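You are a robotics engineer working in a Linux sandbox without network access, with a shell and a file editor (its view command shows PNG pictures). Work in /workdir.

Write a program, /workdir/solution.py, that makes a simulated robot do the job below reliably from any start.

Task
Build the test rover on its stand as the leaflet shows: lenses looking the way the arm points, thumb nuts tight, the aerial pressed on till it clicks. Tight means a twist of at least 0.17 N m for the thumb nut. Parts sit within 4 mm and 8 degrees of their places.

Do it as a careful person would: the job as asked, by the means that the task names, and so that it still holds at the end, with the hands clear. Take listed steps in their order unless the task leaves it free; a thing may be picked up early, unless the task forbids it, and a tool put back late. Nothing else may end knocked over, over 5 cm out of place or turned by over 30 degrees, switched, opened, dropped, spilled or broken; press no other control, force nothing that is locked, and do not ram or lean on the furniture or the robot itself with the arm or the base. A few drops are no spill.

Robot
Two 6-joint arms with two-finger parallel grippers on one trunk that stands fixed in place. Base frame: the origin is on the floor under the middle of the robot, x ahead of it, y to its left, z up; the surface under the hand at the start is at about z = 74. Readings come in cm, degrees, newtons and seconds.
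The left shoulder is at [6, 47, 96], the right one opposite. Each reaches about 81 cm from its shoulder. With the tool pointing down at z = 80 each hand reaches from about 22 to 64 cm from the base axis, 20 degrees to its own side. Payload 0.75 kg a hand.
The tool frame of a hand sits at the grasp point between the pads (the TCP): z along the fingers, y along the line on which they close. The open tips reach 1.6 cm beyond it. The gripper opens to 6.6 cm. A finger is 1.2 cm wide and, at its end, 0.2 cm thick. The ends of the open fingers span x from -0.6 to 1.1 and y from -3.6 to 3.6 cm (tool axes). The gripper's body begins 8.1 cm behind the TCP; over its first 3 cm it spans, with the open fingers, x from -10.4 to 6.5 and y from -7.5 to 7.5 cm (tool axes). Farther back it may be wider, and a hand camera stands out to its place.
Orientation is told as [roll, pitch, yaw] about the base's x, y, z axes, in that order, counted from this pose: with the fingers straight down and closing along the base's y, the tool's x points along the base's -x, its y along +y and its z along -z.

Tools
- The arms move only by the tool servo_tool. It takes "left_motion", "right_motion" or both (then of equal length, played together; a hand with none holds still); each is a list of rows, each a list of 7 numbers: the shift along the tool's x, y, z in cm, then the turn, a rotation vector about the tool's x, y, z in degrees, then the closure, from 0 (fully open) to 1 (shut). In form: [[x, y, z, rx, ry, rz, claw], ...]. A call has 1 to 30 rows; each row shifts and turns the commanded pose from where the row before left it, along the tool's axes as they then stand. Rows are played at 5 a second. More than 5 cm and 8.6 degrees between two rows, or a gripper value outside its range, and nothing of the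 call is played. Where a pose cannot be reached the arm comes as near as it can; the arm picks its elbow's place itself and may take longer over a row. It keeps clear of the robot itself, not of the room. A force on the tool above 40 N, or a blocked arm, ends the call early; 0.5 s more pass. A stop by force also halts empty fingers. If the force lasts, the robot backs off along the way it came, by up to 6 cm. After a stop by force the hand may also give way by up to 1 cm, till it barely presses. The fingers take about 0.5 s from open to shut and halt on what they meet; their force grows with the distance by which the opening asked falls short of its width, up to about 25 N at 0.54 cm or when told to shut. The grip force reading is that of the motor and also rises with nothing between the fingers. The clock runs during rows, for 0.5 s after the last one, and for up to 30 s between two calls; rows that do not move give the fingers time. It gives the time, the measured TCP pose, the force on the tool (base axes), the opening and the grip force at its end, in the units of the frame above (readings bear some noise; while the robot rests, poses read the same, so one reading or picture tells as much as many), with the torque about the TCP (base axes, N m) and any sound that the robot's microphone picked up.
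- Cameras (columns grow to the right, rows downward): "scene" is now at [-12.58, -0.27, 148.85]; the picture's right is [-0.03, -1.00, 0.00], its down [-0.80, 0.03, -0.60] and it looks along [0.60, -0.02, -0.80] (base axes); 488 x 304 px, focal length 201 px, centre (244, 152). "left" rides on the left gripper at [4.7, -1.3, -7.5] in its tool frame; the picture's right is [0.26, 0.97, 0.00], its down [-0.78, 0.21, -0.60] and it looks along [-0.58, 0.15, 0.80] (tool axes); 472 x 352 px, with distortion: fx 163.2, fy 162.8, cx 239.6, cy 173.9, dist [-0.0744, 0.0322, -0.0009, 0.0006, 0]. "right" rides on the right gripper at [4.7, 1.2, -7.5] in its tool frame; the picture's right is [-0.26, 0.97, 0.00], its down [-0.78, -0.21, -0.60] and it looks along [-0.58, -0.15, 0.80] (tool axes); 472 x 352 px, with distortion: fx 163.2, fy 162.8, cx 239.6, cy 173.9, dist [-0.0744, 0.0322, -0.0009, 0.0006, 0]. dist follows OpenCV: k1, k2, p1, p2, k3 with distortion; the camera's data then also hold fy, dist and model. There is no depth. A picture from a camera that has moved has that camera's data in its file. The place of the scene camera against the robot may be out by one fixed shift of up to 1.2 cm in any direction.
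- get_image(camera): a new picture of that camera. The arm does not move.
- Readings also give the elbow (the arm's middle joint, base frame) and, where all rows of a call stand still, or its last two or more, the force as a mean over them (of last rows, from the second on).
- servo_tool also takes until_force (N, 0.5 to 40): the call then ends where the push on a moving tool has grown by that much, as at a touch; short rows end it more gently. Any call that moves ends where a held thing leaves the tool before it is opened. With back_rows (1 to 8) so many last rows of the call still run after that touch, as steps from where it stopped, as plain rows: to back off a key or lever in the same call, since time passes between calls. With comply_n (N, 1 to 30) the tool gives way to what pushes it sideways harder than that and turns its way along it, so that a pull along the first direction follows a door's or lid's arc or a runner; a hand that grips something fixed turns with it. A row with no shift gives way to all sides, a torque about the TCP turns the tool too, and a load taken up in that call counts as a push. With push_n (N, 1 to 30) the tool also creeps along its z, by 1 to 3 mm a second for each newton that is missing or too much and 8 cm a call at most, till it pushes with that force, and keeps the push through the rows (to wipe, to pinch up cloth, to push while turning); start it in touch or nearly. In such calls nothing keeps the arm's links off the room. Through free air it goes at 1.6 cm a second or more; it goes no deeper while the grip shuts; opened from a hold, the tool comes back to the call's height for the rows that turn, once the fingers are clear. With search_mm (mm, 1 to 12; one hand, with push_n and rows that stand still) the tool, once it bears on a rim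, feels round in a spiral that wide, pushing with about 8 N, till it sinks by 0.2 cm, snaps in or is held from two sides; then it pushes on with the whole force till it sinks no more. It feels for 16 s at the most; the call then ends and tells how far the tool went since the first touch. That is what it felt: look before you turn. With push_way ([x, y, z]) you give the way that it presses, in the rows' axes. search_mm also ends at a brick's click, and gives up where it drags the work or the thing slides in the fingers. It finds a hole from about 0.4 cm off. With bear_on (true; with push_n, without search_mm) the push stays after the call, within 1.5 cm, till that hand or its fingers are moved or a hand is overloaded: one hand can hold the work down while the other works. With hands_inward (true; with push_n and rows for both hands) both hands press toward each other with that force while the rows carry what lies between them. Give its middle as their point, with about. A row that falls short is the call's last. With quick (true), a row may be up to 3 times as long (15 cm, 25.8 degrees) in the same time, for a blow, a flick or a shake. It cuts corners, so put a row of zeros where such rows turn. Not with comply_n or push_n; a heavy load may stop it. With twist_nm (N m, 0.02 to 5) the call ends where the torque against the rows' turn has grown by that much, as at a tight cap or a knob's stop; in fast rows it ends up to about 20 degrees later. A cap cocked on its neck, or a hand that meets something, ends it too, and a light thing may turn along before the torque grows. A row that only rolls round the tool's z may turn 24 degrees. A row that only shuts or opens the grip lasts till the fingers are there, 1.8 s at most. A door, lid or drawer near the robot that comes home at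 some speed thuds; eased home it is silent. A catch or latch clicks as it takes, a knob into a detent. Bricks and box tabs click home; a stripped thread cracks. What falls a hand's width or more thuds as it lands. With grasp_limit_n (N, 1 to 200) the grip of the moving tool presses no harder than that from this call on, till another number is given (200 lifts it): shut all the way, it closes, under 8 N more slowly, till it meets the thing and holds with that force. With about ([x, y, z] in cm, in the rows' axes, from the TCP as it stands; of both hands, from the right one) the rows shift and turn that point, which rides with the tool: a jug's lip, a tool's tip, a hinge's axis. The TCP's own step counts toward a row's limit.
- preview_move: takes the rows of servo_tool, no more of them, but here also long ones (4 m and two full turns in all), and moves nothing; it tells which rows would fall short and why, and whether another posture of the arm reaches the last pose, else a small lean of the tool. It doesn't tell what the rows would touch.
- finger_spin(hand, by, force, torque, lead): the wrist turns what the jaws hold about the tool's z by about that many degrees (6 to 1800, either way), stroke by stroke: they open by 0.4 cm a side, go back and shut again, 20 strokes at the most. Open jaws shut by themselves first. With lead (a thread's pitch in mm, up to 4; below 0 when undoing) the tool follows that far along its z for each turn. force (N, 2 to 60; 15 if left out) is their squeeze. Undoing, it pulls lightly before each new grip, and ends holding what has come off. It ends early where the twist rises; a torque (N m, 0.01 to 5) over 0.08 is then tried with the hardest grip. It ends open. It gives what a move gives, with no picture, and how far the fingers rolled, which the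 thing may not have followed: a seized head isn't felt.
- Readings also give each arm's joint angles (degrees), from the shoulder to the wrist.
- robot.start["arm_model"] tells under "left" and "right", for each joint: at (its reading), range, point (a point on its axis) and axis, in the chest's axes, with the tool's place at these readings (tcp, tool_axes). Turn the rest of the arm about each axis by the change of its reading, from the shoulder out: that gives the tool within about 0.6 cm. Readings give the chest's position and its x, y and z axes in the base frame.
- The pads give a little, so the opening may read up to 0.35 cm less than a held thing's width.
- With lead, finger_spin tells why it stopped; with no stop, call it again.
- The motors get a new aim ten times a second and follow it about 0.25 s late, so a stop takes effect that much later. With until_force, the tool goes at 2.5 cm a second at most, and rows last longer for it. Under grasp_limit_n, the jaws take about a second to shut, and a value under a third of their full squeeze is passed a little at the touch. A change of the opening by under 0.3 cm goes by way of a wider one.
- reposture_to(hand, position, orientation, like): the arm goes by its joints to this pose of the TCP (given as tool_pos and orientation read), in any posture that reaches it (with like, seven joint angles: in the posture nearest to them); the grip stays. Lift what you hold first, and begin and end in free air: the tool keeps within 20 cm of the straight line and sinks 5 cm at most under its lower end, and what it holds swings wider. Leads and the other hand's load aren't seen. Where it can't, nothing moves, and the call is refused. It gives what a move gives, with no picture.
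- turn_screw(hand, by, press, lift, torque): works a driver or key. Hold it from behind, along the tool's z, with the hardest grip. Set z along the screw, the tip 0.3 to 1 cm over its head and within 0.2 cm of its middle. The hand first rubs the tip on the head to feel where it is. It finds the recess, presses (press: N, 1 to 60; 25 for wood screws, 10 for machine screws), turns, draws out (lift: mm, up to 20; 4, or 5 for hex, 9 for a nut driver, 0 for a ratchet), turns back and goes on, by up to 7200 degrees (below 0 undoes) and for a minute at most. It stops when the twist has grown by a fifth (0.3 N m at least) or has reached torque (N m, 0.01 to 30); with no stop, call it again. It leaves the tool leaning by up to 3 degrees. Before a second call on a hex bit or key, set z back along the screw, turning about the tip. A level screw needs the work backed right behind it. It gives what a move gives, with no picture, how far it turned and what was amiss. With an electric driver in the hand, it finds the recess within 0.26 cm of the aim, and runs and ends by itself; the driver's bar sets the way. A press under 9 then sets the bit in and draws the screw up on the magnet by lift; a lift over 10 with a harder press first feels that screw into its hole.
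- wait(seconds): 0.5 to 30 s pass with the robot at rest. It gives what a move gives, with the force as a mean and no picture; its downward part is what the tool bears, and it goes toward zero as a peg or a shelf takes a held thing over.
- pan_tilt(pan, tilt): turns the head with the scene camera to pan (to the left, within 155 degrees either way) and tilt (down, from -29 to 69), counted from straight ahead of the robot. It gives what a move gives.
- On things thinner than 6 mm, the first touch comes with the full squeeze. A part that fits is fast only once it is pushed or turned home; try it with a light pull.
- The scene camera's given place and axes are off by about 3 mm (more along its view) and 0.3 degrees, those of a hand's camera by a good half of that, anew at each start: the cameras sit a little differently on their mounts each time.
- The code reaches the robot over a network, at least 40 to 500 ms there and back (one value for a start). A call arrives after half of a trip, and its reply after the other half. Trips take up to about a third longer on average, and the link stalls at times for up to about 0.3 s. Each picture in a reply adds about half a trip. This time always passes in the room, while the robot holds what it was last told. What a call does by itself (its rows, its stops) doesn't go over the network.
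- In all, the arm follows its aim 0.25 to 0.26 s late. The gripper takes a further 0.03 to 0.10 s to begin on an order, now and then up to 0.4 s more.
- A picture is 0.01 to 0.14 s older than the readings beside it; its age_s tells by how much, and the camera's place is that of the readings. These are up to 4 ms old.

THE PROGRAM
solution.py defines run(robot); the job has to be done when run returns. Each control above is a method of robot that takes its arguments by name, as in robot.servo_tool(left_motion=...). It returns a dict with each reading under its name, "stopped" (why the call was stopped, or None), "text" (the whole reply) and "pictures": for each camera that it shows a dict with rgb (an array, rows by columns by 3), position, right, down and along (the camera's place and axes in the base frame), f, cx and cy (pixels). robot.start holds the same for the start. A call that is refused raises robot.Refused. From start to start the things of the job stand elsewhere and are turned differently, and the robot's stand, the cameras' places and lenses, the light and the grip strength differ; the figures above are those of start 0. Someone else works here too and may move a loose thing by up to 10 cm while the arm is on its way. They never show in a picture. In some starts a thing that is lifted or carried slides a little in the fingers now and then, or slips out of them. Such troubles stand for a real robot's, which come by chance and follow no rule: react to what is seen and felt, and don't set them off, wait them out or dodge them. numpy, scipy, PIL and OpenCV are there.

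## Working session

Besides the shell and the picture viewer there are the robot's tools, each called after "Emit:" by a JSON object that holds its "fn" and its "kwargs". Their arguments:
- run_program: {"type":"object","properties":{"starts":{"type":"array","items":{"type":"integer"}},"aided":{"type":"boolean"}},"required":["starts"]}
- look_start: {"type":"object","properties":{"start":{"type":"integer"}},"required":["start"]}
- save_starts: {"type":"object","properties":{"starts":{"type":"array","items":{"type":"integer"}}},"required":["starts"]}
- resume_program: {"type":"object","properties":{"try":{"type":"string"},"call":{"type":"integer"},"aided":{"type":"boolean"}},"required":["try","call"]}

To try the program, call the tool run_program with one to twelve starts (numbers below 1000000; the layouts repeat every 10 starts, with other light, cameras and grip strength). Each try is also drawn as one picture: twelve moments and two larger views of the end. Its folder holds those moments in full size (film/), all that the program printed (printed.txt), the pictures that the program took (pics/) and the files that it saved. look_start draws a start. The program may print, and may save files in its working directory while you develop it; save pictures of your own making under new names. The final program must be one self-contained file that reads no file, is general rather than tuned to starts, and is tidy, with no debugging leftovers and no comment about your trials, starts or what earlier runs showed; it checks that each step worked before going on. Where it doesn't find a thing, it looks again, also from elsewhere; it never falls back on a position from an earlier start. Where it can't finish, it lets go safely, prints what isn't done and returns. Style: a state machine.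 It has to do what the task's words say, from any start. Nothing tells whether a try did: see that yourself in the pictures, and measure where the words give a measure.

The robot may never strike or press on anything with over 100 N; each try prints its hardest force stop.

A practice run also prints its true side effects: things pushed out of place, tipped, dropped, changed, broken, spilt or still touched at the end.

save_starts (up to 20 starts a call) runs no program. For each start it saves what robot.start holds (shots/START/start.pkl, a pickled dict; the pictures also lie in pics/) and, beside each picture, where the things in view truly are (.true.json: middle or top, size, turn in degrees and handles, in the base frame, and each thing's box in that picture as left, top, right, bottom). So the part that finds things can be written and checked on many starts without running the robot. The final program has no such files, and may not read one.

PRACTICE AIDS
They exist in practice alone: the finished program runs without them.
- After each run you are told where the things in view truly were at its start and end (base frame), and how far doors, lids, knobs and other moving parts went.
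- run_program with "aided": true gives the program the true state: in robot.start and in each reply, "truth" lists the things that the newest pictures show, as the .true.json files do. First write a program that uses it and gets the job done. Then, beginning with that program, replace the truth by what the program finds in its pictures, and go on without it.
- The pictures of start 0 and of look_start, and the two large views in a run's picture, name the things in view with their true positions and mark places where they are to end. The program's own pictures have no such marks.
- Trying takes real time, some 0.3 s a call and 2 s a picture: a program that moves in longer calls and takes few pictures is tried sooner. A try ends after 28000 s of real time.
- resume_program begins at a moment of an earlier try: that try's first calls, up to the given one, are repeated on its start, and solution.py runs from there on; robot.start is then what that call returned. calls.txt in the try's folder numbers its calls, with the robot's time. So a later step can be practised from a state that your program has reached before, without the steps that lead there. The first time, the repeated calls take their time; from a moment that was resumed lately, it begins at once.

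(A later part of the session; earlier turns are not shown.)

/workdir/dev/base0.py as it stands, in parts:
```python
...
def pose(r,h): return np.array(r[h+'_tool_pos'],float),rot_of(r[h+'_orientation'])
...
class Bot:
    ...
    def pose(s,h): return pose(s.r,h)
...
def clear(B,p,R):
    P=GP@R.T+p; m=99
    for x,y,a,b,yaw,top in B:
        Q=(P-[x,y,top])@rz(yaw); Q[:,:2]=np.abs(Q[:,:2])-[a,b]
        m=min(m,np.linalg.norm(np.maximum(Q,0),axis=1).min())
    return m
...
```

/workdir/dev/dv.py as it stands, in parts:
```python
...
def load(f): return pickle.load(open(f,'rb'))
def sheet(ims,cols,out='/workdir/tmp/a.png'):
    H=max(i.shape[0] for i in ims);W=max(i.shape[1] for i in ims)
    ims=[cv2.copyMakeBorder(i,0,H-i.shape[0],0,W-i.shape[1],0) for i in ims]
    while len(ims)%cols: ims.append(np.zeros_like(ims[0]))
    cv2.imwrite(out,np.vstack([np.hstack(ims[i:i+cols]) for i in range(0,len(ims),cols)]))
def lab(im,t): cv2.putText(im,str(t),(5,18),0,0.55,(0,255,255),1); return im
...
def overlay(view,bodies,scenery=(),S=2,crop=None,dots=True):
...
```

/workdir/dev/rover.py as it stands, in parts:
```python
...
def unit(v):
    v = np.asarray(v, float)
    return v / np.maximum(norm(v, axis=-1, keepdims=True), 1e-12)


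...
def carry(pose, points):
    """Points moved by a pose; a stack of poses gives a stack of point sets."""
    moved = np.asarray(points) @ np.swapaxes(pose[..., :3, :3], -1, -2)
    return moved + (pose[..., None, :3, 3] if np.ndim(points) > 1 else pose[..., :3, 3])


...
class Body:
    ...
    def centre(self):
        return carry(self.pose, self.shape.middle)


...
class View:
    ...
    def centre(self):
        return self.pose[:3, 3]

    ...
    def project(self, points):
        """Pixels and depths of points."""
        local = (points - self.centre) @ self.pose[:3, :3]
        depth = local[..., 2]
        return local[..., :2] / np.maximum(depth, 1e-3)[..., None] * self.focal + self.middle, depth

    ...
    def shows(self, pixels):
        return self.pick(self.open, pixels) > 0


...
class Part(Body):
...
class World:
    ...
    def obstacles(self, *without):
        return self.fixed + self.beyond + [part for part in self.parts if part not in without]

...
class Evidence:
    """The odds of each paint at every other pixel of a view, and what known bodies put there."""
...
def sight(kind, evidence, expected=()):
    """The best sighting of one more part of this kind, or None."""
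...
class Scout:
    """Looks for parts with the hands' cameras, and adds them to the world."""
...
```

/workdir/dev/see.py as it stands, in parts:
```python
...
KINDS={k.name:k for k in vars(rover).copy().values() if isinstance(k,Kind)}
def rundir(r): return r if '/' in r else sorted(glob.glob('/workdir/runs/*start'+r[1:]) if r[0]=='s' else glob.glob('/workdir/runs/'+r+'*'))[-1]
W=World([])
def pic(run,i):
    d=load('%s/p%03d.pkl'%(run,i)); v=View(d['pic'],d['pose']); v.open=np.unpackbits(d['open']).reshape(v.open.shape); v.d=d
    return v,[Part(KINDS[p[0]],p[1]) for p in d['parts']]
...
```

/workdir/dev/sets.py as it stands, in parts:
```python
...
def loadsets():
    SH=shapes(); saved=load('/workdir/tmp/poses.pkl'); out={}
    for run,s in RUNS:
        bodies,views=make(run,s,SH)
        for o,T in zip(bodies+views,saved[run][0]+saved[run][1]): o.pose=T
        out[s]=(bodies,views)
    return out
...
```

View /workdir/tmp/a.png

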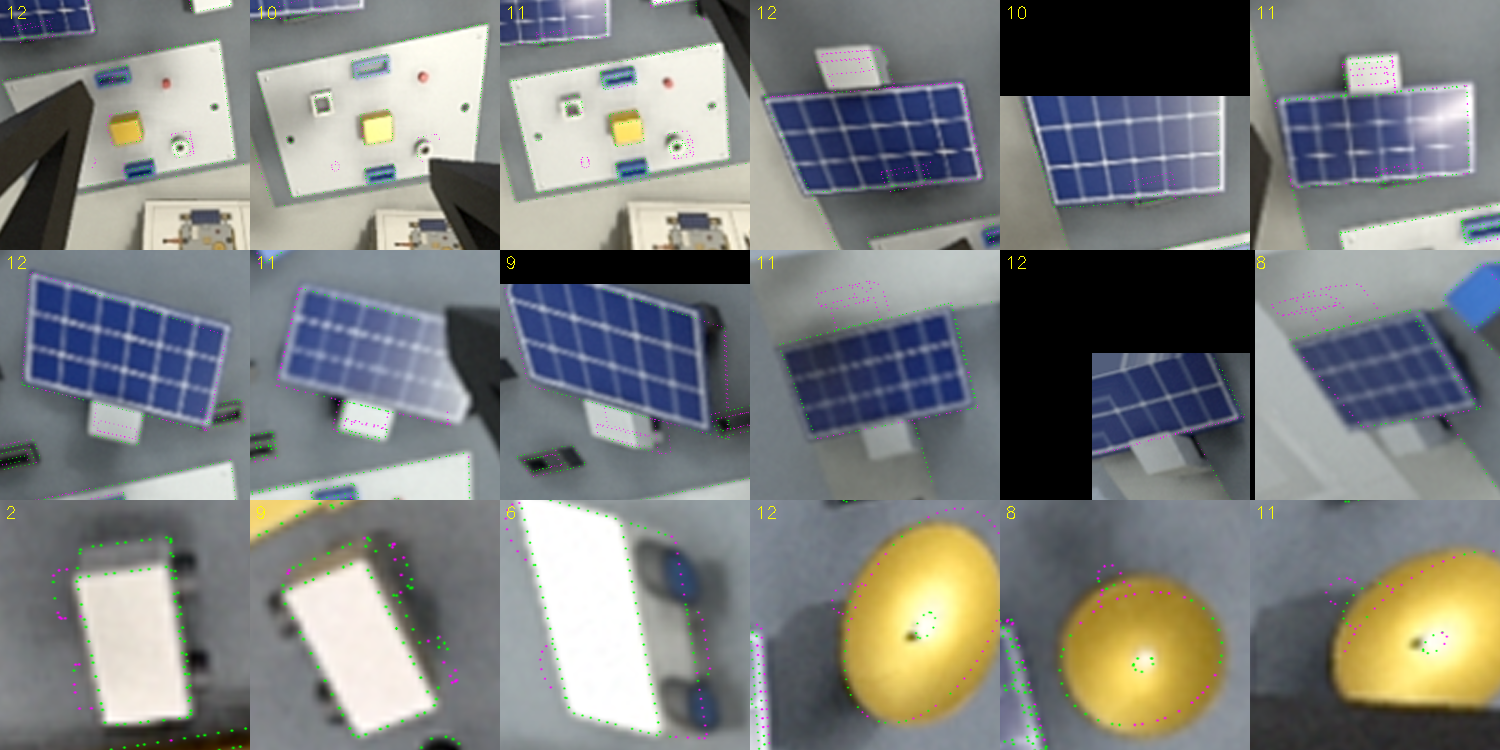

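```bash
cd /workdir; cat src/40_vision.py; sed -n 1,135p src/20_shapes.py
```

```text
# ---------------------------------------------------------------- pictures

# Corners of the convex pieces of a finger in the tool's frame; y counts out from its inner face.
FINGER_PIECES = (
    [(-0.1, 0, 1.65), (0.85, 0, 1.65), (0.85, 0.15, 1.65), (-0.1, 0.15, 1.65), (-1.35, 0, -5.7),
     (-1.35, 2.4, -5.7), (2.3, 0, -4.2), (2.3, 1.9, -4.2), (2.3, 0, -6), (2.3, 2.4, -6)],
    [(x, y, z) for x, z in ((2.3, -4.2), (3, -4.8), (3.1, -5.4), (2.4, -6)) for y in (0, 2.4)],
    [(x, y, z) for x in (-0.6, 2.3) for y in (0, 2.5) for z in (-6, -8.2)])


class View:
    """An undistorted picture, with the pose of its camera in the bench's frame."""

    def __init__(self, picture, pose):
        self.pose, self.focal = pose, picture["f"]
        self.middle = np.array([picture["cx"], picture["cy"]])
        rgb = np.ascontiguousarray(picture["rgb"], np.uint8)
        self.size = np.array(rgb.shape[1::-1])
        self.open = np.zeros(rgb.shape[:2], np.uint8)
        self.open[2:-2, 2:-2] = 1
        if "dist" in picture:
            ideal = np.array([[self.focal, 0, self.middle[0]], [0, self.focal, self.middle[1]], EZ])
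            lens = ideal.copy()
            lens[1, 1] = picture["fy"]
            maps = cv2.initUndistortRectifyMap(lens, np.array(picture["dist"], float), None, ideal,
                                               rgb.shape[1::-1], cv2.CV_32FC1)
            rgb = cv2.remap(rgb, *maps, cv2.INTER_CUBIC, borderMode=cv2.BORDER_REPLICATE)
        self.rgb = rgb
        self.tones = tones(rgb)

    @property
    def centre(self):
        return self.pose[:3, 3]

    def hide_fingers(self, mount, width, margin=2):
        """Marks what the hand itself covers; mount is the camera's pose in the tool's frame."""
        covered = np.zeros_like(self.open)
        for side, piece in itertools.product((-1, 1), FINGER_PIECES):
            local = carry(inverse(mount), (piece + EY * width / 2) * (1, side, 1))
            pixels = local[:, :2] / np.maximum(local[:, 2:], 0.2) * self.focal + self.middle
            cv2.fillConvexPoly(covered, cv2.convexHull(np.rint(pixels).astype(np.int32)), 1)
        covered[-35:] = 1
        disc = cv2.getStructuringElement(cv2.MORPH_ELLIPSE, (2 * margin + 1,) * 2)
        self.open &= 1 - cv2.dilate(covered, disc)

    def hide_balls(self, centres, radii):
        sight = centres - self.centre
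        first = unit(np.cross(sight, self.pose[:3, 0]))
        second, around = np.cross(unit(sight), first), np.arange(8)[:, None, None] * np.pi / 4
        pixels, depth = self.project(centres + radii[:, None] * (np.cos(around) * first + np.sin(around) * second))
        for n in np.flatnonzero(depth.min(0) > 1):
            cv2.fillConvexPoly(self.open, np.rint(pixels[:, n]).astype(np.int32), 0)

    def project(self, points):
        """Pixels and depths of points."""
        local = (points - self.centre) @ self.pose[:3, :3]
        depth = local[..., 2]
        return local[..., :2] / np.maximum(depth, 1e-3)[..., None] * self.focal + self.middle, depth

    def rays(self, pixels):
        flat = (np.asarray(pixels) - self.middle) / self.focal
        return unit(np.concatenate([flat, np.ones_like(flat[..., :1])], -1)) @ self.pose[:3, :3].T

    def pick(self, image, pixels):
        """The image's values at the nearest pixels."""
        pixels = np.clip(pixels + 0.5, 0, self.size - 1).astype(int)
        return image[pixels[..., 1], pixels[..., 0]]

    def shows(self, pixels):
        return self.pick(self.open, pixels) > 0


MIX = np.float32([[0.33, 0.34, 0.33], [1, -1, 0], [0.5, 0.5, -1]])


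def tones(rgb):
    """Brightness and two colour differences, in which dark things keep their contrast."""
    return ((np.asarray(rgb, np.float32) + 10) / 265) ** 0.7 @ MIX.T


PAINT_TONES = tones([(128, 128, 128), (100, 110, 122), (175, 176, 172), (195, 195, 190),
                     (185, 187, 190), (42, 42, 43), (205, 165, 45), (205, 178, 45), (220, 110, 45),
                     (170, 35, 35), (45, 135, 60), (50, 90, 175), (35, 45, 105), (90, 75, 55),
                     (78, 77, 78)])


class Contour:
    """The visible model edges of some bodies in a view, and the picture's edges across them."""

    def __init__(self, view, bodies, scenery, reach, spacing=3):
        parts = []
        for n, body in enumerate(bodies):
            points, tangents, lines = body.shape.outline(carry(inverse(body.pose), view.centre))
            parts.append((np.full(len(lines), n), points, carry(body.pose, points),
                          tangents @ body.pose[:3, :3].T, lines + 4096 * n + 2048))
        owner, local, points, tangents, lines = (np.concatenate(p) for p in zip(*parts))
        pixels, depth = view.project(points)
        keep = np.flatnonzero((depth > 1) & view.shows(pixels))
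        along = view.project(points[keep] + 0.01 * tangents[keep])[0] - pixels[keep]
        across = unit(along[:, ::-1] * (1, -1))
        cell = np.where(abs(along[:, 0]) > abs(along[:, 1]), pixels[keep, 0] // spacing,
                        pixels[keep, 1] // spacing + 500) + 1000 * (along.sum(1) > 0)
        first = np.unique(lines[keep] * 2000 + cell, return_index=True)[1]
        keep, across = keep[first], across[first]
        scene = Scene(list(bodies) + [b for b in scenery if b not in bodies], view.centre)
        sight = points[keep] - view.centre
        seen = scene.cast(unit(sight))[0] > norm(sight, axis=1) - 0.06
        keep, across = keep[seen], across[seen]
        self.view, self.bodies, self.across = view, bodies, across
        self.owner, self.local, self.pixels = owner[keep], local[keep], pixels[keep]
        self.lines = np.unique(lines[keep], return_inverse=True)[1]
        self.paints = [scene.paint[scene.cast(view.rays(self.pixels + side * across))[1]]
                       for side in (-1, 1)]
        self.dev = [np.concatenate([b.dev[k] for b in bodies])[keep] for k in (0, 1)] if hasattr(bodies[0], "dev") else None  # DEV
        self.steps = np.arange(-reach, reach + 0.1, 0.5)
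        self.contrast, self.places = np.zeros(0), self.steps
        self.strength = self._strengths() if len(keep) else np.zeros((0, len(self.steps)))
        self.worth = (0.4 + 0.6 * self.contrast) / (1 + np.bincount(self.lines)[self.lines] / 12)

    def _strengths(self):
        """How well each step across each edge looks like the edge that is expected there."""
        steps = np.r_[self.steps[0] - 0.5, self.steps, self.steps[-1] + 0.5]
        spots = (self.pixels[:, None] + steps[:, None] * self.across[:, None]).astype(np.float32)
        aside = (self.across[:, None, ::-1] * (1, -1)).astype(np.float32)
        profile = sum(cv2.remap(self.view.tones, spots + k * aside, None, cv2.INTER_CUBIC)
                      for k in (-1, 0, 1)) / 3
        change = profile[:, 2:] - profile[:, :-2]
        size = norm(change, axis=2)
        expected = PAINT_TONES[self.paints[1]] - PAINT_TONES[self.paints[0]]
        expected[(self.paints[0] == UNKNOWN) | (self.paints[1] == UNKNOWN)] = 0
        self.contrast = np.minimum(norm(expected, axis=1) / 0.2, 1)
        agreement = np.einsum("nsk,nk->ns", change, unit(expected)) / (size + 1e-6)
        trust = 1 - self.contrast[:, None] * (1 - np.clip(agreement + 0.3, 0.02, 1))
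        before, after = np.roll(size, 1, 1), np.roll(size, -1, 1)
        peak = (size > before) & (size >= after) & self.view.shows(spots[:, 1:-1])
        peak[:, [0, -1]] = False
        bend = np.minimum(before + after - 2 * size, -1e-6)
        self.places = self.steps + np.where(peak, 0.25 * (before - after) / bend, 0)
        return peak * trust * size ** 2 / (size ** 2 + 0.025 ** 2)

    def gearing(self):
        """The edge points, the pixels that they have moved across, and those they move for a cm."""
        poses = np.array([b.pose for b in self.bodies])[self.owner]
        points = np.einsum("nij,nj->ni", poses[:, :3, :3], self.local) + poses[:, :3, 3]
        pixels, depth = self.view.project(points)
        slant = ((pixels - self.view.middle) * self.across).sum(1)
        pull = np.c_[self.across * self.view.focal, -slant] / np.maximum(depth, 1)[:, None]
        return points, ((pixels - self.pixels) * self.across).sum(1), pull @ self.view.pose[:3, :3].T

    def match(self, moved, blur):
        """The errors of the edge points in pixels, and their weights."""
        errors = self.places - moved[:, None]
        votes = self.strength * np.exp(-0.5 * (errors / np.reshape(blur, (-1, 1))) ** 2)
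        total = votes.sum(1)
        self.support = total / (total + 0.3)
        return (votes * errors).sum(1) / (total + 1e-9), self.support * self.worth

    def backing(self, body=None):
        """The share of a body's clear edges that the picture shows, and the number of their points."""
        clear = self.contrast * (self.owner == self.bodies.index(body) if body else 1)
        return clear @ self.support / (0.75 * clear.sum() + 1e-6), clear.sum()


class Fit:
    """Moves views and bodies, within their joint doubt, till model edges lie on the pictures' edges."""

    def __init__(self, things, doubt):
        self.slots = {thing: slice(6 * n, 6 * n + 6) for n, thing in enumerate(things)}
        self.starts = {thing: (thing.pose, thing.centre) for thing in things}
        self.doubt, self.stiffness, self.twists = doubt, np.linalg.inv(doubt), np.zeros(len(doubt))

    def move(self, change):
        self.twists = self.twists + change
        for thing, (pose, centre) in self.starts.items():
            thing.pose = screw(self.twists[self.slots[thing]], centre) @ pose

    def undo(self):
        for thing, (pose, _) in self.starts.items():
            thing.pose = pose

    def rows(self, contour):
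        """How far each edge point moves across its edge with each twist, and how far it has moved."""
        points, moved, pull = contour.gearing()
        rows = np.zeros((len(points), len(self.twists)))
        movers = [(body, contour.owner == n, 1) for n, body in enumerate(contour.bodies)]
        for thing, own, sign in movers + [(contour.view, slice(None), -1)]:
            if thing in self.slots:
                lever = np.cross(points[own] - thing.centre, pull[own])
                rows[own, self.slots[thing]] = sign * np.hstack([lever, pull[own]])
        return rows, moved

    def scatter(self, rows):
        """The doubt of each edge point, in pixels."""
        return np.sqrt(((rows @ self.doubt) * rows).sum(1))

    def search(self, contour, thing):
        """Tries many poses of one thing, in rounds that close in on the best of them."""
        (rows, moved), slot = self.rows(contour), self.slots[thing]
        if len(rows) < 8:
            return
        follow = self.doubt[:, slot] @ np.linalg.inv(np.linalg.cholesky(self.doubt[slot, slot])).T
        rows = np.float32(rows @ follow)
        width, tries = np.median(norm(rows, axis=1)), RANDOM.normal(size=(1500, 6))
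        for blur in np.maximum(width * np.array([0.4, 0.3, 0.2, 0.15]), 1.2):
            bell = np.exp(-0.5 * (np.subtract.outer(contour.steps, contour.steps) / blur) ** 2)
            merit = np.log(0.2 + np.minimum(contour.strength @ bell, 1)) * contour.worth[:, None]
            steps = np.float32(2 * tries) @ rows.T + np.float32(2 * (moved - contour.steps[0]) + 0.5)
            steps = np.clip(steps, 0, len(bell) - 1).astype(np.int32) + len(bell) * np.arange(len(rows))
            scores = np.float32(merit).take(steps).sum(1) - 0.5 * (tries ** 2).sum(1)
            best = tries[np.argsort(-scores)[:20]]
            tries = np.vstack([best, RANDOM.multivariate_normal(best[:5].mean(0), np.cov(best.T), 400)])
        self.move(follow @ best[:3].mean(0))
        self.doubt = self.doubt - follow @ follow.T * (1 - min(1.5 / width, 1) ** 2)

    def settle(self, contours, shares, finest):
        """Takes a step for each share of the points' doubt, by which their edges are blurred."""
        scatters = [self.scatter(self.rows(contour)[0]) for contour in contours]
        for share in shares:
            matrix, vector = self.stiffness.copy(), -self.stiffness @ self.twists
            for contour, scatter in zip(contours, scatters):
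                rows, moved = self.rows(contour)
                blur = np.hypot(finest, share * np.minimum(scatter, 6))
                errors, weights = contour.match(moved, blur)
                weighted = rows.T * (weights / (0.7 * blur) ** 2)
                matrix += weighted @ rows
                vector += weighted @ errors
            self.doubt = np.linalg.inv(matrix)
            self.move(1.2 * self.doubt @ vector)

    def run(self, first):
        """Fits a view and its bodies from coarse to fine; gives the last contour."""
        view, bodies, (rows, _) = first.view, first.bodies, self.rows(first)
        for thing in self.slots:
            own = slice(None) if thing is view else first.owner == bodies.index(thing)
            width = np.median(np.r_[0, self.scatter(rows[own])])
            if width > 3:
                reach = int(min(2.5 * width, 30))
                self.search(Contour(view, bodies if thing is view else [thing], bodies, reach, 6), thing)
        self.settle([Contour(view, bodies, (), 7, 5)], (1, 0.7, 0.5, 0.3), 1)
        contour = Contour(view, bodies, (), 3)
        self.settle([contour], (2, 1, 0), 0.7)
        return contour

# ---------------------------------------------------------------- solids

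(UNKNOWN, MAT, TABLE, WHITE, METAL, BLACK, GOLD, YELLOW, ORANGE, RED, GREEN, BLUE, NAVY,
 BROWN, SLATE) = range(15)

# Edges farther out than this, which are those of the table, are not looked for.
KNOWN_SPAN = 48
# A box has its half sizes in `half`; a rod has its lower radius, upper radius and half length.
Solid = namedtuple("Solid", "round paint pose half")


def box(paint, x, y, z):
    """A box from ranges along x, y and z; a single number stands for a range about zero."""
    low, high = np.array([r if np.ndim(r) else (-r, r) for r in (x, y, z)], float).T
    return [Solid(False, paint, shift(*(low + high) / 2), abs(high - low) / 2)]


def rod(paint, radius, z, top=None):
    half = np.array([radius, radius if top is None else top, (z[1] - z[0]) / 2])
    return [Solid(True, paint, shift(z=(z[0] + z[1]) / 2), half)]


def walls(paint, x, y, thick, z):
    """Four walls round an opening; x and y are the outer half sizes."""
    return (box(paint, x, (y - thick, y), z) + box(paint, x, (-y, thick - y), z)
            + box(paint, (x - thick, x), y - thick, z) + box(paint, (-x, thick - x), y - thick, z))


def put(pose, solids):
    return [s._replace(pose=pose @ s.pose) for s in solids]


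def at(x, y, solids):
    return put(shift(x, y), solids)


class Shape:
    """A rigid set of solids, with points sampled along its edges and over its faces."""

    def __init__(self, solids, step=0.25):
        self.round = np.array([s.round for s in solids])
        self.paint = np.array([s.paint for s in solids])
        self.pose = np.array([s.pose for s in solids])
        self.half = np.array([s.half for s in solids])
        self.into = inverse(self.pose).astype(np.float32)
        self.extent = self.half.copy()
        self.extent[self.round, :2] = self.half[self.round, :2].max(1, keepdims=True)
        self._sample_edges(step)

    def points(self, index, spots):
        """Places of spots that are given in their solids' own measure, from -1 to 1."""
        scale = self.half[index].copy()
        radius = (scale[:, 0] * (1 - spots[:, 2]) + scale[:, 1] * (1 + spots[:, 2])) / 2
        scale[:, :2] = np.where(self.round[index, None], radius[:, None], scale[:, :2])
        return self.directions(index, spots * scale) + self.pose[index, :3, 3]

    def directions(self, index, vectors):
        return np.einsum("nij,nj->ni", self.pose[index, :3, :3], vectors)

    def distances(self, points):
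        """Signed distances from each solid to each point."""
        local = self.into[:, :3, :3] @ points.T.astype(np.float32) + self.into[:, :3, 3:]
        gap = abs(local) - self.half[..., None].astype(np.float32)
        (x, y, z), (lower, upper, half) = local[self.round].swapaxes(0, 1), self.half[self.round].T[..., None]
        slope, out = (upper - lower) / (2 * half), np.sqrt(x * x + y * y)
        flank = (out - (lower + upper) / 2 - slope * np.clip(z, -half, half)) / np.hypot(1, slope)
        gap[self.round, 0], gap[self.round, 1] = np.maximum(flank, out - np.maximum(lower, upper)), -99
        outside = np.maximum(gap, 0)
        return np.sqrt((outside * outside).sum(1)) + np.minimum(gap.max(1), 0)

    @cached_property
    def faces(self):
        """Points scattered over the surface, with their normals and paints."""
        random, areas = np.random.default_rng(0), self.extent.prod(1, keepdims=True) / self.extent
        index, axis = np.divmod(random.choice(areas.size, 2000, p=areas.ravel() / areas.sum()), 3)
        spots = random.uniform(-1, 1, (len(index), 3))
        normals = np.eye(3)[axis] * np.sign(spots)
        spots = np.where(normals, normals, spots)
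        rods = self.round[index]
        spots[rods, :2] = unit(spots[rods, :2]) * abs(spots[rods, :2]).max(1, keepdims=True)
        half, flank = self.half[index], rods & (axis < 2)
        normals[flank] = unit(np.c_[spots[:, :2], (half[:, 0] - half[:, 1]) / (2 * half[:, 2])])[flank]
        points, normals = self.points(index, spots), self.directions(index, normals)
        bare = self.paint_at(points + 0.01 * normals) == UNKNOWN
        return points[bare], normals[bare], self.paint[index[bare]]

    @cached_property
    def hull(self):
        """A few points that stand for the shape when it is carried past other things."""
        points = np.vstack([self.edges, self.faces[0]])
        return points[spaced(points, int(20 + 7 * self.radius))]

    @cached_property
    def beds(self):
        """Poses in which the shape lies on a face of its convex hull, the likeliest first, and their chances."""
        hull = ConvexHull(self.edges)
        a, b, c = self.edges[hull.simplices].swapaxes(0, 1)
        _, first, face = np.unique(np.round(hull.equations[:, :3] * 20) + 0, True, True, axis=0)
        areas = np.bincount(face, norm(np.cross(b - a, c - a), axis=1))
        order = np.argsort(-areas)
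        return (np.array([shift(z=-plane[3]) @ upright(-plane[:3]) for plane in hull.equations[first[order]]]),
                areas[order] / areas.sum())

    @cached_property
    def sights(self):
        """Many directions; for each 60 points that show and 20 just beside them, their paints, and the area."""
        random, found = np.random.default_rng(0), []
        directions, cell = unit(random.normal(size=(3000, 3))), (self.radius + 0.8) / 22
        grid = np.mgrid[-22:23, -22:23, :1].reshape(3, -1).T * cell
        for direction in directions[spaced(directions, 150)]:
            eye = self.middle + 30 * direction
            scene = Scene([Body("", self, np.eye(4))], eye)
            rays = unit(grid @ upright(direction)[:3, :3] - 30 * direction)
            depth, met = scene.cast(rays)
            gaps, (rows, columns) = distance_transform_edt(met.reshape(45, 45) < 0, cell, return_indices=True)
            zones = np.flatnonzero(met >= 0), np.flatnonzero(abs(gaps - 0.55 - cell) < cell / 2)
            some = np.concatenate([zone[((np.arange(count) + random.random(count)) * len(zone) / count).astype(int)]
                                   for zone, count in zip(zones, (60, 20))])
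            nearest = (45 * rows + columns).ravel()[some]
            found.append((direction, np.float32(eye + rays[some] * depth[nearest, None]).T, scene.paint[met[nearest]],
                          len(zones[0]) * cell ** 2))
        return [np.array(column) for column in zip(*found)]

    def paint_at(self, points):
        distances = self.distances(points)
        return np.where(distances.min(0) < 0, self.paint[distances.argmin(0)], UNKNOWN)

    def _sample_edges(self, step):
        found = []
        for i, half in enumerate(self.half):
            if self.round[i]:
                for end, radius in ((-1, half[0]), (1, half[1])):
                    around = np.linspace(0, 2 * np.pi, max(8, int(6.3 * radius / step)), False)
                    out = np.c_[np.cos(around), np.sin(around), 0 * around]
```

```bash
cd /workdir/dev; cat > dbg.py <<'E'
# dbg.py run:kind:x,y ... : all sightings that the finder weighs near a place
from see import *
old=rover.examine; L=[]
def ex(kind,pose,doubt,ev):
    s=old(kind,pose,doubt,ev); L.append((s,doubt is RESTING,[e.i for e in ev],DEV[-1])); return s
rover.examine=ex
for spec in sys.argv[1:]:
    r,k,p=spec.split(':'); run=rundir(r); kind=eval(k); p=np.array(eval(p)); ids=range(1,13)
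    others=[Part(KINDS[n],T) for n,T in load(run+'/found.pkl')]; o=Scout.BY_SIZE.index
    others=[q for q in others if o(q.kind)<o(kind) or q.kind is kind and norm(q.centre[:2]-p)>4]
    ev=[Evidence(pic(run,i)[0],W.obstacles()+others) for i in ids]
    for e,i in zip(ev,ids): e.i=i
    L.clear(); sight(kind,ev); print(spec)
    for s,rest,v,d in sorted(L,key=lambda x:-x[0].score)[:7]: print('  ',round(s.score),s.sure,'rest' if rest else '',v,carry(s.pose,kind.shape.middle).round(1),'yaw %.0f tilt %.0f'%(np.degrees(np.arctan2(s.pose[1,0],s.pose[0,0])),np.degrees(np.arccos(min(1,s.pose[2,2])))),np.round(d,2))
E
./py dbg.py 018_start15:DECK:4,-34 018_start15:WING:-8.7,-40 018_start14:WING:-8.7,-30 019_start12:HEAD:-11,-2 018_start19:NUT:-7.6,14 019_start11:NUT:8,8 | sed -E 's/ +/ /g'
```

```text
018_start15:DECK:4,-34
 14059 True rest [9, 11, 10] [ 4.7 -34. 1.2] yaw 90 tilt 0 [ 0.92 -0.32 2.57 723.35]
 13907 True [9, 11, 10] [ 4.7 -34. 1.2] yaw 90 tilt 1 [ 0.91 -0.32 2.56 666.35]
 13439 True rest [12, 11, 10] [ 4.7 -33.9 1.2] yaw -90 tilt 0 [ 0.97 -0.35 2.75 669.03]
 13413 True rest [12, 11, 10] [ 4.7 -33.9 1.2] yaw -90 tilt 0 [ 0.97 -0.35 2.75 660.87]
 13399 True rest [12, 11, 10] [ 4.7 -33.9 1.2] yaw -90 tilt 0 [ 0.97 -0.35 2.75 655.87]
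 13342 True [12, 11, 10] [ 4.7 -33.9 1.2] yaw -90 tilt 0 [ 0.97 -0.35 2.75 629.87]
 13338 True [12, 11, 10] [ 4.7 -33.9 1.2] yaw -90 tilt 0 [ 0.98 -0.35 2.74 628.87]
018_start15:WING:-8.7,-40
 8916 True [11, 10, 12] [ -8.9 -39.6 1.4] yaw 84 tilt 4 [ 0.9 -0.66 2.44 1025.32]
 8741 True [10, 12, 11] [ -8.8 -39.6 1.4] yaw 84 tilt 4 [ 0.89 -0.66 2.44 1003.15]
 8367 True rest [10, 12, 11] [ -8.9 -39.6 1. ] yaw 84 tilt 12 [ 0.86 -0.66 2.45 967.32]
 7736 True [11, 12, 10] [ -6.9 -39.8 1.3] yaw -96 tilt 4 [ 0.83 -0.84 2.06 1023.8 ]
 7603 True rest [10, 11, 12] [ -8.7 -40. 1.1] yaw -96 tilt 170 [ 0.87 -0.13 3.06 302. ]
 7586 True [10, 11, 12] [ -8.7 -40. 1.1] yaw -96 tilt 171 [ 0.88 -0.14 3.05 242. ]
 7474 True rest [10, 11, 12] [ -8.9 -40. 1.2] yaw -96 tilt 170 [ 0.88 -0.13 3.09 296. ]
018_start14:WING:-8.7,-30
 9139 True [9, 11, 12] [ -8.9 -30.4 1.1] yaw -112 tilt 13 [ 0.81 -0.68 2.5 1051. ]
 9135 True [9, 11, 12] [ -8.9 -30.3 1.2] yaw -112 tilt 13 [ 0.82 -0.68 2.5 1048. ]
 9133 True [9, 11, 12] [ -8.9 -30.3 1.2] yaw -112 tilt 13 [ 0.81 -0.68 2.5 1041. ]
 7918 True rest [11, 9, 12] [ -8.7 -30.4 1.1] yaw 66 tilt 170 [ 0.68 -0.26 2.83 338. ]
 7884 True [11, 9, 12] [-10.8 -29.5 0.9] yaw 68 tilt 12 [ 0.77 -0.82 2.26 979. ]
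 7882 True rest [11, 9, 12] [ -8.7 -30.4 1.1] yaw 66 tilt 170 [ 0.66 -0.26 2.83 340. ]
 7771 True rest [9, 11, 12] [ -8.9 -30.4 0.8] yaw -113 tilt 13 [ 0.63 -0.74 2.37 1302. ]
019_start12:HEAD:-11,-2
 1627 True [6, 2, 9] [-10.8 -1.1 1.6] yaw 86 tilt 2 [ 0.91 -1.15 1.92 161. ]
 1609 True rest [6, 2, 9] [-10.8 -1. 1.7] yaw 86 tilt 0 [ 0.89 -1.16 1.89 171. ]
 1361 True rest [6, 9, 2] [-10.9 -1.8 1.7] yaw -94 tilt 0 [ 0.76 -1.25 1.7 177. ]
 1359 True rest [6, 2, 9] [-10.9 -1.8 1.7] yaw -94 tilt 0 [ 0.76 -1.25 1.7 178. ]
 1346 True [6, 9, 2] [-10.9 -1.8 1.7] yaw -94 tilt 1 [ 0.77 -1.26 1.68 169. ]
 1339 True [6, 2, 9] [-10.9 -1.8 1.7] yaw -94 tilt 2 [ 0.76 -1.26 1.68 164. ]
 1306 True [6, 9, 2] [-10.7 -1.2 1.7] yaw -87 tilt 62 [ 0.71 -1.04 2.06 146. ]
018_start19:NUT:-7.6,14
 598 True rest [8, 3, 7] [-12.2 14.6 0.9] yaw 29 tilt 0 [ 0.97 -0.69 1.33 116.15]
 596 True [8, 3, 7] [-12.2 14.6 0.9] yaw 29 tilt 1 [ 0.97 -0.7 1.31 116.15]
 593 True rest [8, 7, 3] [-12.2 14.6 0.9] yaw -151 tilt 0 [ 0.97 -0.71 1.3 116.12]
 591 True rest [8, 7, 3] [-12.2 14.6 0.9] yaw -152 tilt 0 [ 0.97 -0.7 1.33 114.16]
 591 True [8, 7, 3] [-12.2 14.6 0.9] yaw -151 tilt 1 [ 0.97 -0.71 1.3 115.12]
 589 True [8, 7, 3] [-12.2 14.6 0.9] yaw -152 tilt 1 [ 0.97 -0.69 1.33 113.42]
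 367 False rest [7, 8, 3] [-12.2 14.6 1. ] yaw 30 tilt 179 [ 0.94 -1.34 0.7 88. ]
019_start11:NUT:8,8
 452 True rest [5, 3, 4] [8.2 8.3 0.9] yaw -58 tilt 0 [ 0.95 -0.65 1.55 89.16]
 451 True rest [3, 5, 4] [8.3 8.3 0.9] yaw 122 tilt 0 [ 0.94 -0.64 1.55 89.12]
 448 True rest [3, 5, 4] [8.2 8.3 0.9] yaw 114 tilt 0 [ 0.95 -0.63 1.59 86.49]
 447 True [3, 5, 4] [8.3 8.3 0.8] yaw 122 tilt 1 [ 0.94 -0.61 1.62 86.73]
 435 True [3, 5, 4] [8.3 8.3 0.8] yaw 114 tilt 3 [ 0.95 -0.65 1.54 83.39]
 434 True [5, 3, 4] [8.3 8.3 0.8] yaw -58 tilt 2 [ 0.94 -0.63 1.58 83.03]
 289 False [3, 5, 4] [8.4 8.3 1.2] yaw 24 tilt 178 [ 0.92 -1.35 0.8 72. ]
```

```bash
cd /workdir/dev; sed -n 135,249p ../src/20_shapes.py; cat sets.py; cat ba2.py | head -60
```

```text
                    out = np.c_[np.cos(around), np.sin(around), 0 * around]
                    found.append((i, out + end * EZ, np.cross(EZ, out), out, end * EZ))
                continue
            for axis, a, b in itertools.product(range(3), (-1, 1), (-1, 1)):
                along, first, second = np.roll(np.eye(3), -axis, 0)
                count = int(2 * half[axis] / max(step, half[axis] / 50) + 0.3)
                spots = np.outer((2 * np.arange(count) + 1 - count) / max(count, 1), along)
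                found.append((i, spots + a * first + b * second, along, a * first, b * second))
        index = np.concatenate([np.full(len(f[1]), f[0]) for f in found])
        line = np.concatenate([np.full(len(f[1]), n) for n, f in enumerate(found)])
        spots, along, first, second = (
            np.vstack([np.broadcast_to(f[k], f[1].shape) for f in found]) for k in range(1, 5))
        points = self.points(index, spots)
        self.low, self.high = points.min(0), points.max(0)
        self.middle = (self.low + self.high) / 2
        self.radius = norm(points - self.middle, axis=1).max()
        along, first, second = (self.directions(index, v) for v in (along, first, second))
        beside = [self.paint_at(points + 0.004 * v)
                  for v in (first - second, second - first, first + second)]
        flush = ((np.maximum(*beside[:2]) == self.paint[index]) & (np.minimum(*beside[:2]) == UNKNOWN)
                 & (beside[0] != beside[1]))
        keep = np.where(beside[2] == UNKNOWN, ~flush,
                        (beside[0] == UNKNOWN) | (beside[1] == UNKNOWN))
        keep &= abs(points).max(1) < KNOWN_SPAN
        self.edges, self.tangents, self.lines = points[keep], along[keep], line[keep]
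        self.edge_solids, self.edge_spots = index[keep], spots[keep]
        counts = np.where(self.round, 2 * self.half[:, 2] / step + 0.3, 0).astype(int)
        self.flank_solids = np.repeat(np.arange(len(counts)), counts)
        self.flank_heights = np.concatenate([(2 * np.arange(n) + 1 - n) / max(n, 1) for n in counts])

    def outline(self, eye):
        """Edge points, with the flanks of the rods as seen from the eye: places, tangents, lines."""
        index = np.tile(self.flank_solids, 2)
        side = np.repeat([-1, 1], len(self.flank_solids))
        local, half = carry(inverse(self.pose), eye)[index], self.half[index]
        slope = (half[:, 1] - half[:, 0]) / (2 * half[:, 2])
        ratio = (half[:, :2].mean(1) + slope * local[:, 2]) / (norm(local[:, :2], axis=1) + 1e-9)
        around = np.arctan2(local[:, 1], local[:, 0]) + side * np.arccos(np.clip(ratio, -1, 1))
        spots = np.c_[np.cos(around), np.sin(around), np.tile(self.flank_heights, 2)]
        along = self.directions(index, unit(np.c_[spots[:, :2] * slope[:, None], 0 * slope + 1]))
        seen = abs(ratio) < 1
        self.dev = np.r_[self.edge_solids, index[seen]], np.vstack([self.edge_spots, spots[seen]])  # DEV
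        return (np.vstack([self.edges, self.points(index, spots)[seen]]),
                np.vstack([self.tangents, along[seen]]),
                np.r_[self.lines, (-2 * index - 1 - (side > 0))[seen]])


class Body:
    """A shape at a pose in the bench's frame."""

    def __init__(self, name, shape, pose):
        self.name, self.shape, self.pose = name, shape, pose

    @property
    def centre(self):
        return carry(self.pose, self.shape.middle)


def clearance(bodies, centres, radii, enough):
    """The least gap between the bodies and a set of balls, for each set in a stack of them."""
    points = centres.reshape(-1, 3)
    radii = np.broadcast_to(radii, centres.shape[:-1]).ravel()
    gaps, spots = np.full(len(points), float(enough)), np.ascontiguousarray(points.T, np.float32)
    reach = (radii + enough).astype(np.float32)
    for body in bodies:
        half = abs(body.pose[:3, :3]) @ (body.shape.high - body.shape.middle)
        outside = abs(spots - np.float32(body.centre)[:, None]) - np.float32(half)[:, None]
        near = np.flatnonzero(outside.max(0) < reach)
        for some in np.split(near, range(4000, len(near), 4000)) if len(near) else ():
            distances = body.shape.distances(carry(inverse(body.pose), points[some])).min(0)
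            gaps[some] = np.minimum(gaps[some], distances - radii[some])
    return gaps.reshape(centres.shape[:-1]).min(-1)


class Scene:
    """The solids of some bodies, ready for casting rays from one eye."""

    def __init__(self, bodies, eye):
        def gather(field):
            return np.concatenate([getattr(b.shape, field) for b in bodies])

        poses = np.concatenate([b.pose @ b.shape.pose for b in bodies])
        self.round, self.half, self.extent = gather("round"), gather("half"), gather("extent")
        self.paint = np.r_[gather("paint"), UNKNOWN]
        self.owner = np.r_[np.repeat(range(len(bodies)), [len(b.shape.half) for b in bodies]), -1]
        self.axes, self.eye = poses[:, :3, :3], carry(inverse(poses), eye)
        towards = poses[:, :3, 3] - eye
        room = (towards ** 2).sum(1) - (self.extent ** 2).sum(1)
        self.towards = towards.astype(np.float32)
        self.cone = np.where(room > 0, np.sqrt(abs(room)) - 1e-3, -np.inf).astype(np.float32)

    def cast(self, rays):
        """For unit rays: how far they go, and the solid that they meet (-1 for none)."""
        ray, solid = np.nonzero(rays.astype(np.float32) @ self.towards.T > self.cone)
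        way = np.einsum("ni,nij->jn", rays[ray], self.axes[solid]) + 1e-12
        eye, extent = self.eye[solid].T, self.extent[solid].T
        middle, width = -eye / way, extent / abs(way)
        enter, leave = (middle - width).max(0), (middle + width).min(0)
        rods = np.flatnonzero(self.round[solid] & (enter < leave))
        (ex, ey, ez), (wx, wy, wz), half = eye[:, rods], way[:, rods], self.half[solid[rods]].T
        slope = (half[1] - half[0]) / (2 * half[2])
        radius, growth = (half[0] + half[1]) / 2 + slope * ez, slope * wz
        a = wx * wx + wy * wy - growth * growth
        b = ex * wx + ey * wy - radius * growth
        c = ex * ex + ey * ey - radius * radius
        first, root = enter[rods], b * b - a * c
        flank = (-b - np.sqrt(abs(root))) / a
        flank = np.where((root > 0) & (flank > first), flank, np.inf)
        enter[rods] = np.where((a * first + 2 * b) * first + c < 0, first, flank)
        hits = np.flatnonzero((enter < leave) & (enter > 0))
        hits = hits[np.argsort(-enter[hits])]
        depth, met = np.full(len(rays), np.inf), np.full(len(rays), -1)
        depth[ray[hits]], met[ray[hits]] = enter[hits], solid[hits]
        return depth, met

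from dv import *
FIX=['table','stand','rack','holders']
def shapes(): return {k[:-6]:Shape(v()) for k,v in list(vars(rover).items()) if k.endswith('_model')}
def make(run,s,SH):
    B=bench_of(s); Bi=inverse(B); bodies=[Body(k,SH[k],np.eye(4)) for k in FIX]
    for t in truth_of(s):
        k=KIND[t['name']]; b=Body(k,SH[k],None)
        b.alts=[Bi@shift(*t['centre'])@turn(EZ,t['yaw']+y)@turn(EY,g*t['tilt'])@shift(*-SH[k].middle) for g in (1,-1) for y in ((0,180) if k=='leg' else range(0,360,10))] if t['tilt'] else None
        b.pose=Bi@shift(*t['centre'])@turn(EZ,t['yaw'])@shift(*-SH[k].middle); b.truth=t; bodies.append(b)
    bodies.append(Body('whip',SH['whip'],shift(-17,-8,.6)))
    views=[]
    for f in sorted(glob.glob(f'/workdir/runs/{run}/v*.pkl')):
        d=load(f); C=campose(d['pic']); v=View(d['pic'],Bi@C); v.read=v.pose.copy(); v.name=f.split('/')[-1][1:-4]; v.r=d['r']; v.cam=d['cam']
        if d['cam']!='scene': v.hide_fingers(inverse(toolpose(d['r'],d['cam']))@C,d['r'][d['cam']+'_gripper_width'],6)
        views.append(v)
    return bodies,views
RUNS=[('007_start1',1),('010_start58',58),('010_start43',43)]
def coarse(v,bodies,scen):
    c=Contour(v,bodies,scen,26,spacing=7); P,e,w,pull=c.match(8)
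    J=-np.cross(P-v.centre,pull); S=cv2.GaussianBlur(c.strength.astype(np.float32),(25,1),4)*10
    g=np.radians(np.arange(-7,7.1,1)); G=np.array(list(itertools.product(g,g,g)))
    i=np.clip(np.rint((G@J.T+26)*2).astype(int),0,S.shape[1]-1)
    sc=(np.log(np.minimum(S,1)+.2)[np.arange(len(P)),i]*(.2+c.contrast)).sum(1); v.pose=screw(np.r_[G[sc.argmax()],0,0,0],v.centre)@v.pose
if __name__=='__main__':
    SH=shapes(); out={}
    for run,s in RUNS:
        bodies,views=make(run,s,SH); sure=[b for b in bodies if getattr(b,'alts',None) is None]; t=time.time()
        for v in views:
            if v.cam!='scene': coarse(v,sure,sure)
            for reach,bl in((10,(4,4,3,3,2)),(6,(2,1.5,1.5,1,1))):
                c=Contour(v,sure,sure,reach); adjust([c],{v:(v.read,spread(4,1))},bl)
            tw=twist_between(v.read,v.pose,v.read[:3,3]); v.q=c.support[c.contrast>.5].mean()
        print(run,(time.time()-t)/len(views),np.array([v.q for v in views]))
        for b in bodies:
            if b not in sure:
                vs=sorted([v for v in views if v.shows(v.project(b.centre)[0])],key=lambda v:norm(v.centre-b.centre))[:5]; sc=[]
                for T in b.alts:
                    b.pose=T; cs=[Contour(v,[b],sure,8) for v in vs]; [c.match(3) for c in cs]; sc.append(np.mean(np.concatenate([c.support[c.contrast>.5] for c in cs])))
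                b.pose=b.alts[int(np.argmax(sc))]; print(b.name,max(sc),np.argmax(sc))
        out[run]=([b.pose for b in bodies],[v.pose for v in views])
        if s==58: sheet([lab(overlay(views[i],bodies,S=1.4),views[i].name) for i in (1,14,27,31,38,43)],3)
    pickle.dump(out,open('/workdir/tmp/poses.pkl','wb'))
def loadsets():
    SH=shapes(); saved=load('/workdir/tmp/poses.pkl'); out={}
    for run,s in RUNS:
        bodies,views=make(run,s,SH)
        for o,T in zip(bodies+views,saved[run][0]+saved[run][1]): o.pose=T
        out[s]=(bodies,views)
    return out
def savesets(S): pickle.dump({run:([b.pose for b in S[s][0]],[v.pose for v in S[s][1]]) for run,s in RUNS},open('/workdir/tmp/poses.pkl','wb'))
# fits the float literals of chosen models to pictures; see fit()
from dv import *
import ast
F='/workdir/src/30_models.py'
class Lite(Shape):
    def __init__(s,solids): s.round=np.array([x.round for x in solids]); s.pose=np.array([x.pose for x in solids]); s.half=np.array([x.half for x in solids])
def fit(names,shots,priors,blurs,write=True,small=.02):
    """shots: [(view,[bodies])]; bodies with .model in names get the fitted shape; priors {thing:(pose,cov)}"""
    src=open(F).read(); tree=ast.parse(src); P=[]
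    class Tr(ast.NodeTransformer):
        fn=None
        def visit_FunctionDef(s,n):
            s.fn=n.name[:-6] if n.name[:-6] in names else None; s.generic_visit(n); s.fn=None; return n
        def visit_Constant(s,n):
            if isinstance(n.value,float) and s.fn:
                P.append((s.fn,n.lineno,n.col_offset,n.end_col_offset,n.value)); return ast.parse(f'PV[{len(P)-1}]',mode='eval').body
            return n
    tree=ast.fix_missing_locations(Tr().visit(tree)); PV=np.array([p[4] for p in P]); P0=PV.copy(); env=dict(vars(rover),PV=PV); exec(compile(tree,F,'exec'),env)
    lines=src.split('\n'); ang=np.array([lines[p[1]-1][:p[2]].rstrip('-').endswith(('EX, ','EY, ')) for p in P],bool); psig=np.where(ang,10,0.5)
    n=len(P); slot={}
    for o in priors: slot[o]=n; n+=6
    def reshape():
        SH={k:Shape(env[k+'_model']()) for k in names}
        for v,bodies in shots:
            for b in bodies:
                if getattr(b,'model',None) in SH: b.shape=SH[b.model]
    reshape()
    for blur in blurs:
        pert={k:[] for k in names}
        for i,p in enumerate(P):
            PV[i]+=1e-3; pert[p[0]].append((i,Lite(env[p[0]+'_model']()))); PV[i]-=1e-3
        A=np.zeros((n,n)); g=np.zeros(n); I=np.arange(len(P)); ps=np.where(abs(P0)<.65,small/20 if blur>.9 else small,psig); A[I,I]=1/ps**2; g[I]=(P0-PV)/ps**2; Q=[]
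        for o,(T0,C) in priors.items():
            sl=slice(slot[o],slot[o]+6); K=np.linalg.inv(C); A[sl,sl]+=K; g[sl]+=K@twist_between(o.pose,T0,o.centre)
        for v,bodies in shots:
            for b in bodies: b.shape.outline(carry(inverse(b.pose),v.centre)); b.dev=b.shape.dev
            c=Contour(v,bodies,bodies,int(2.5*blur+2),spacing=2); X,e,w,pull=match(c,blur); w=w/(0.7*blur)**2
            for k,b in enumerate(bodies):
                m=c.owner==k
                if not m.any(): continue
                cols=[]; J=[]
                if v in slot: cols+=range(slot[v],slot[v]+6); J+=[-np.cross(X[m]-v.centre,pull[m]),-pull[m]]
                if b in slot: cols+=range(slot[b],slot[b]+6); J+=[np.cross(X[m]-b.centre,pull[m]),pull[m]]
                pl=pull[m]@b.pose[:3,:3]
                if getattr(b,'model',None) in pert: Q.append(c.backing(b))
                for i,L in pert.get(getattr(b,'model',None),()): cols.append(i); J.append((((L.points(c.dev[0][m],c.dev[1][m])-c.local[m])/1e-3)*pl).sum(1)[:,None])
                if cols: J=np.hstack(J); A[np.ix_(cols,cols)]+=J.T*w[m]@J; g[cols]+=J.T@(w[m]*e[m])
        C=np.linalg.inv(A); x=C@g*1.5; PV+=np.clip(x[:len(P)],-.3*psig*blur,.3*psig*blur); sd=np.sqrt(np.diag(C))[:len(P)]
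        for o,k in slot.items(): o.pose=screw(x[k:k+6],o.centre)@o.pose
        reshape(); Q=np.array(Q)
    print('backing %.3f'%np.average(Q[:,0],weights=Q[:,1]))
    ch=set()
    for p,v in sorted(zip(P,PV),key=lambda z:(z[0][1],-z[0][2])):
        l=lines[p[1]-1]; t=f'{v:.2f}'; pre=l[:p[2]]
        if v<0 and pre.endswith('-'): pre=pre[:-1]; t=t[1:]
        lines[p[1]-1]=pre+t+l[p[3]:]; ch.add(p[1]-1)
    print('\n'.join(lines[i] for i in sorted(ch)))
    if write: open(F,'w').write('\n'.join(lines))
    print('unsure',[(p[0],round(float(v),2)) for p,v,d in zip(P,PV,sd) if d>.06])
```

```bash
cd /workdir/dev; cat > /tmp/t.py <<'E'
from sets import *
S=loadsets(); ims=[]
for s,(bodies,views) in S.items():
    b=[b for b in bodies if b.name=='dish'][0]; print(b.truth)
    vs=sorted([v for v in views if v.project(b.centre)[1]>1 and v.shows(v.project(b.centre)[0])],key=lambda v:v.project(b.centre)[1]+25*abs(unit(v.centre-b.centre)@b.pose[:3,2]))[:4]
    for v in vs: ims.append(lab(overlay(v,bodies,S=5,crop=(b.centre,3.6,300)),'%d %s'%(s,v.name)))
sheet(ims,4)
E
./py /tmp/t.py
```

```text
{'name': 'dish aerial', 'centre': [43.7, -1.5, 77.3], 'size': [5.0, 5.0, 4.7], 'yaw': -88.0, 'tilt': 0, 'foot_top_z': [75.0, 79.7], 'box': [242, 145, 269, 171]}
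{'name': 'dish aerial', 'centre': [40.5, 0.5, 77.3], 'size': [5.0, 5.0, 4.7], 'yaw': 89.0, 'tilt': 0, 'foot_top_z': [75.0, 79.7], 'box': [254, 134, 278, 154]}
{'name': 'dish aerial', 'centre': [39.3, 14.6, 77.3], 'size': [5.0, 5.0, 4.7], 'yaw': -12.0, 'tilt': 0, 'foot_top_z': [75.0, 79.7], 'box': [352, 74, 388, 109]}
```

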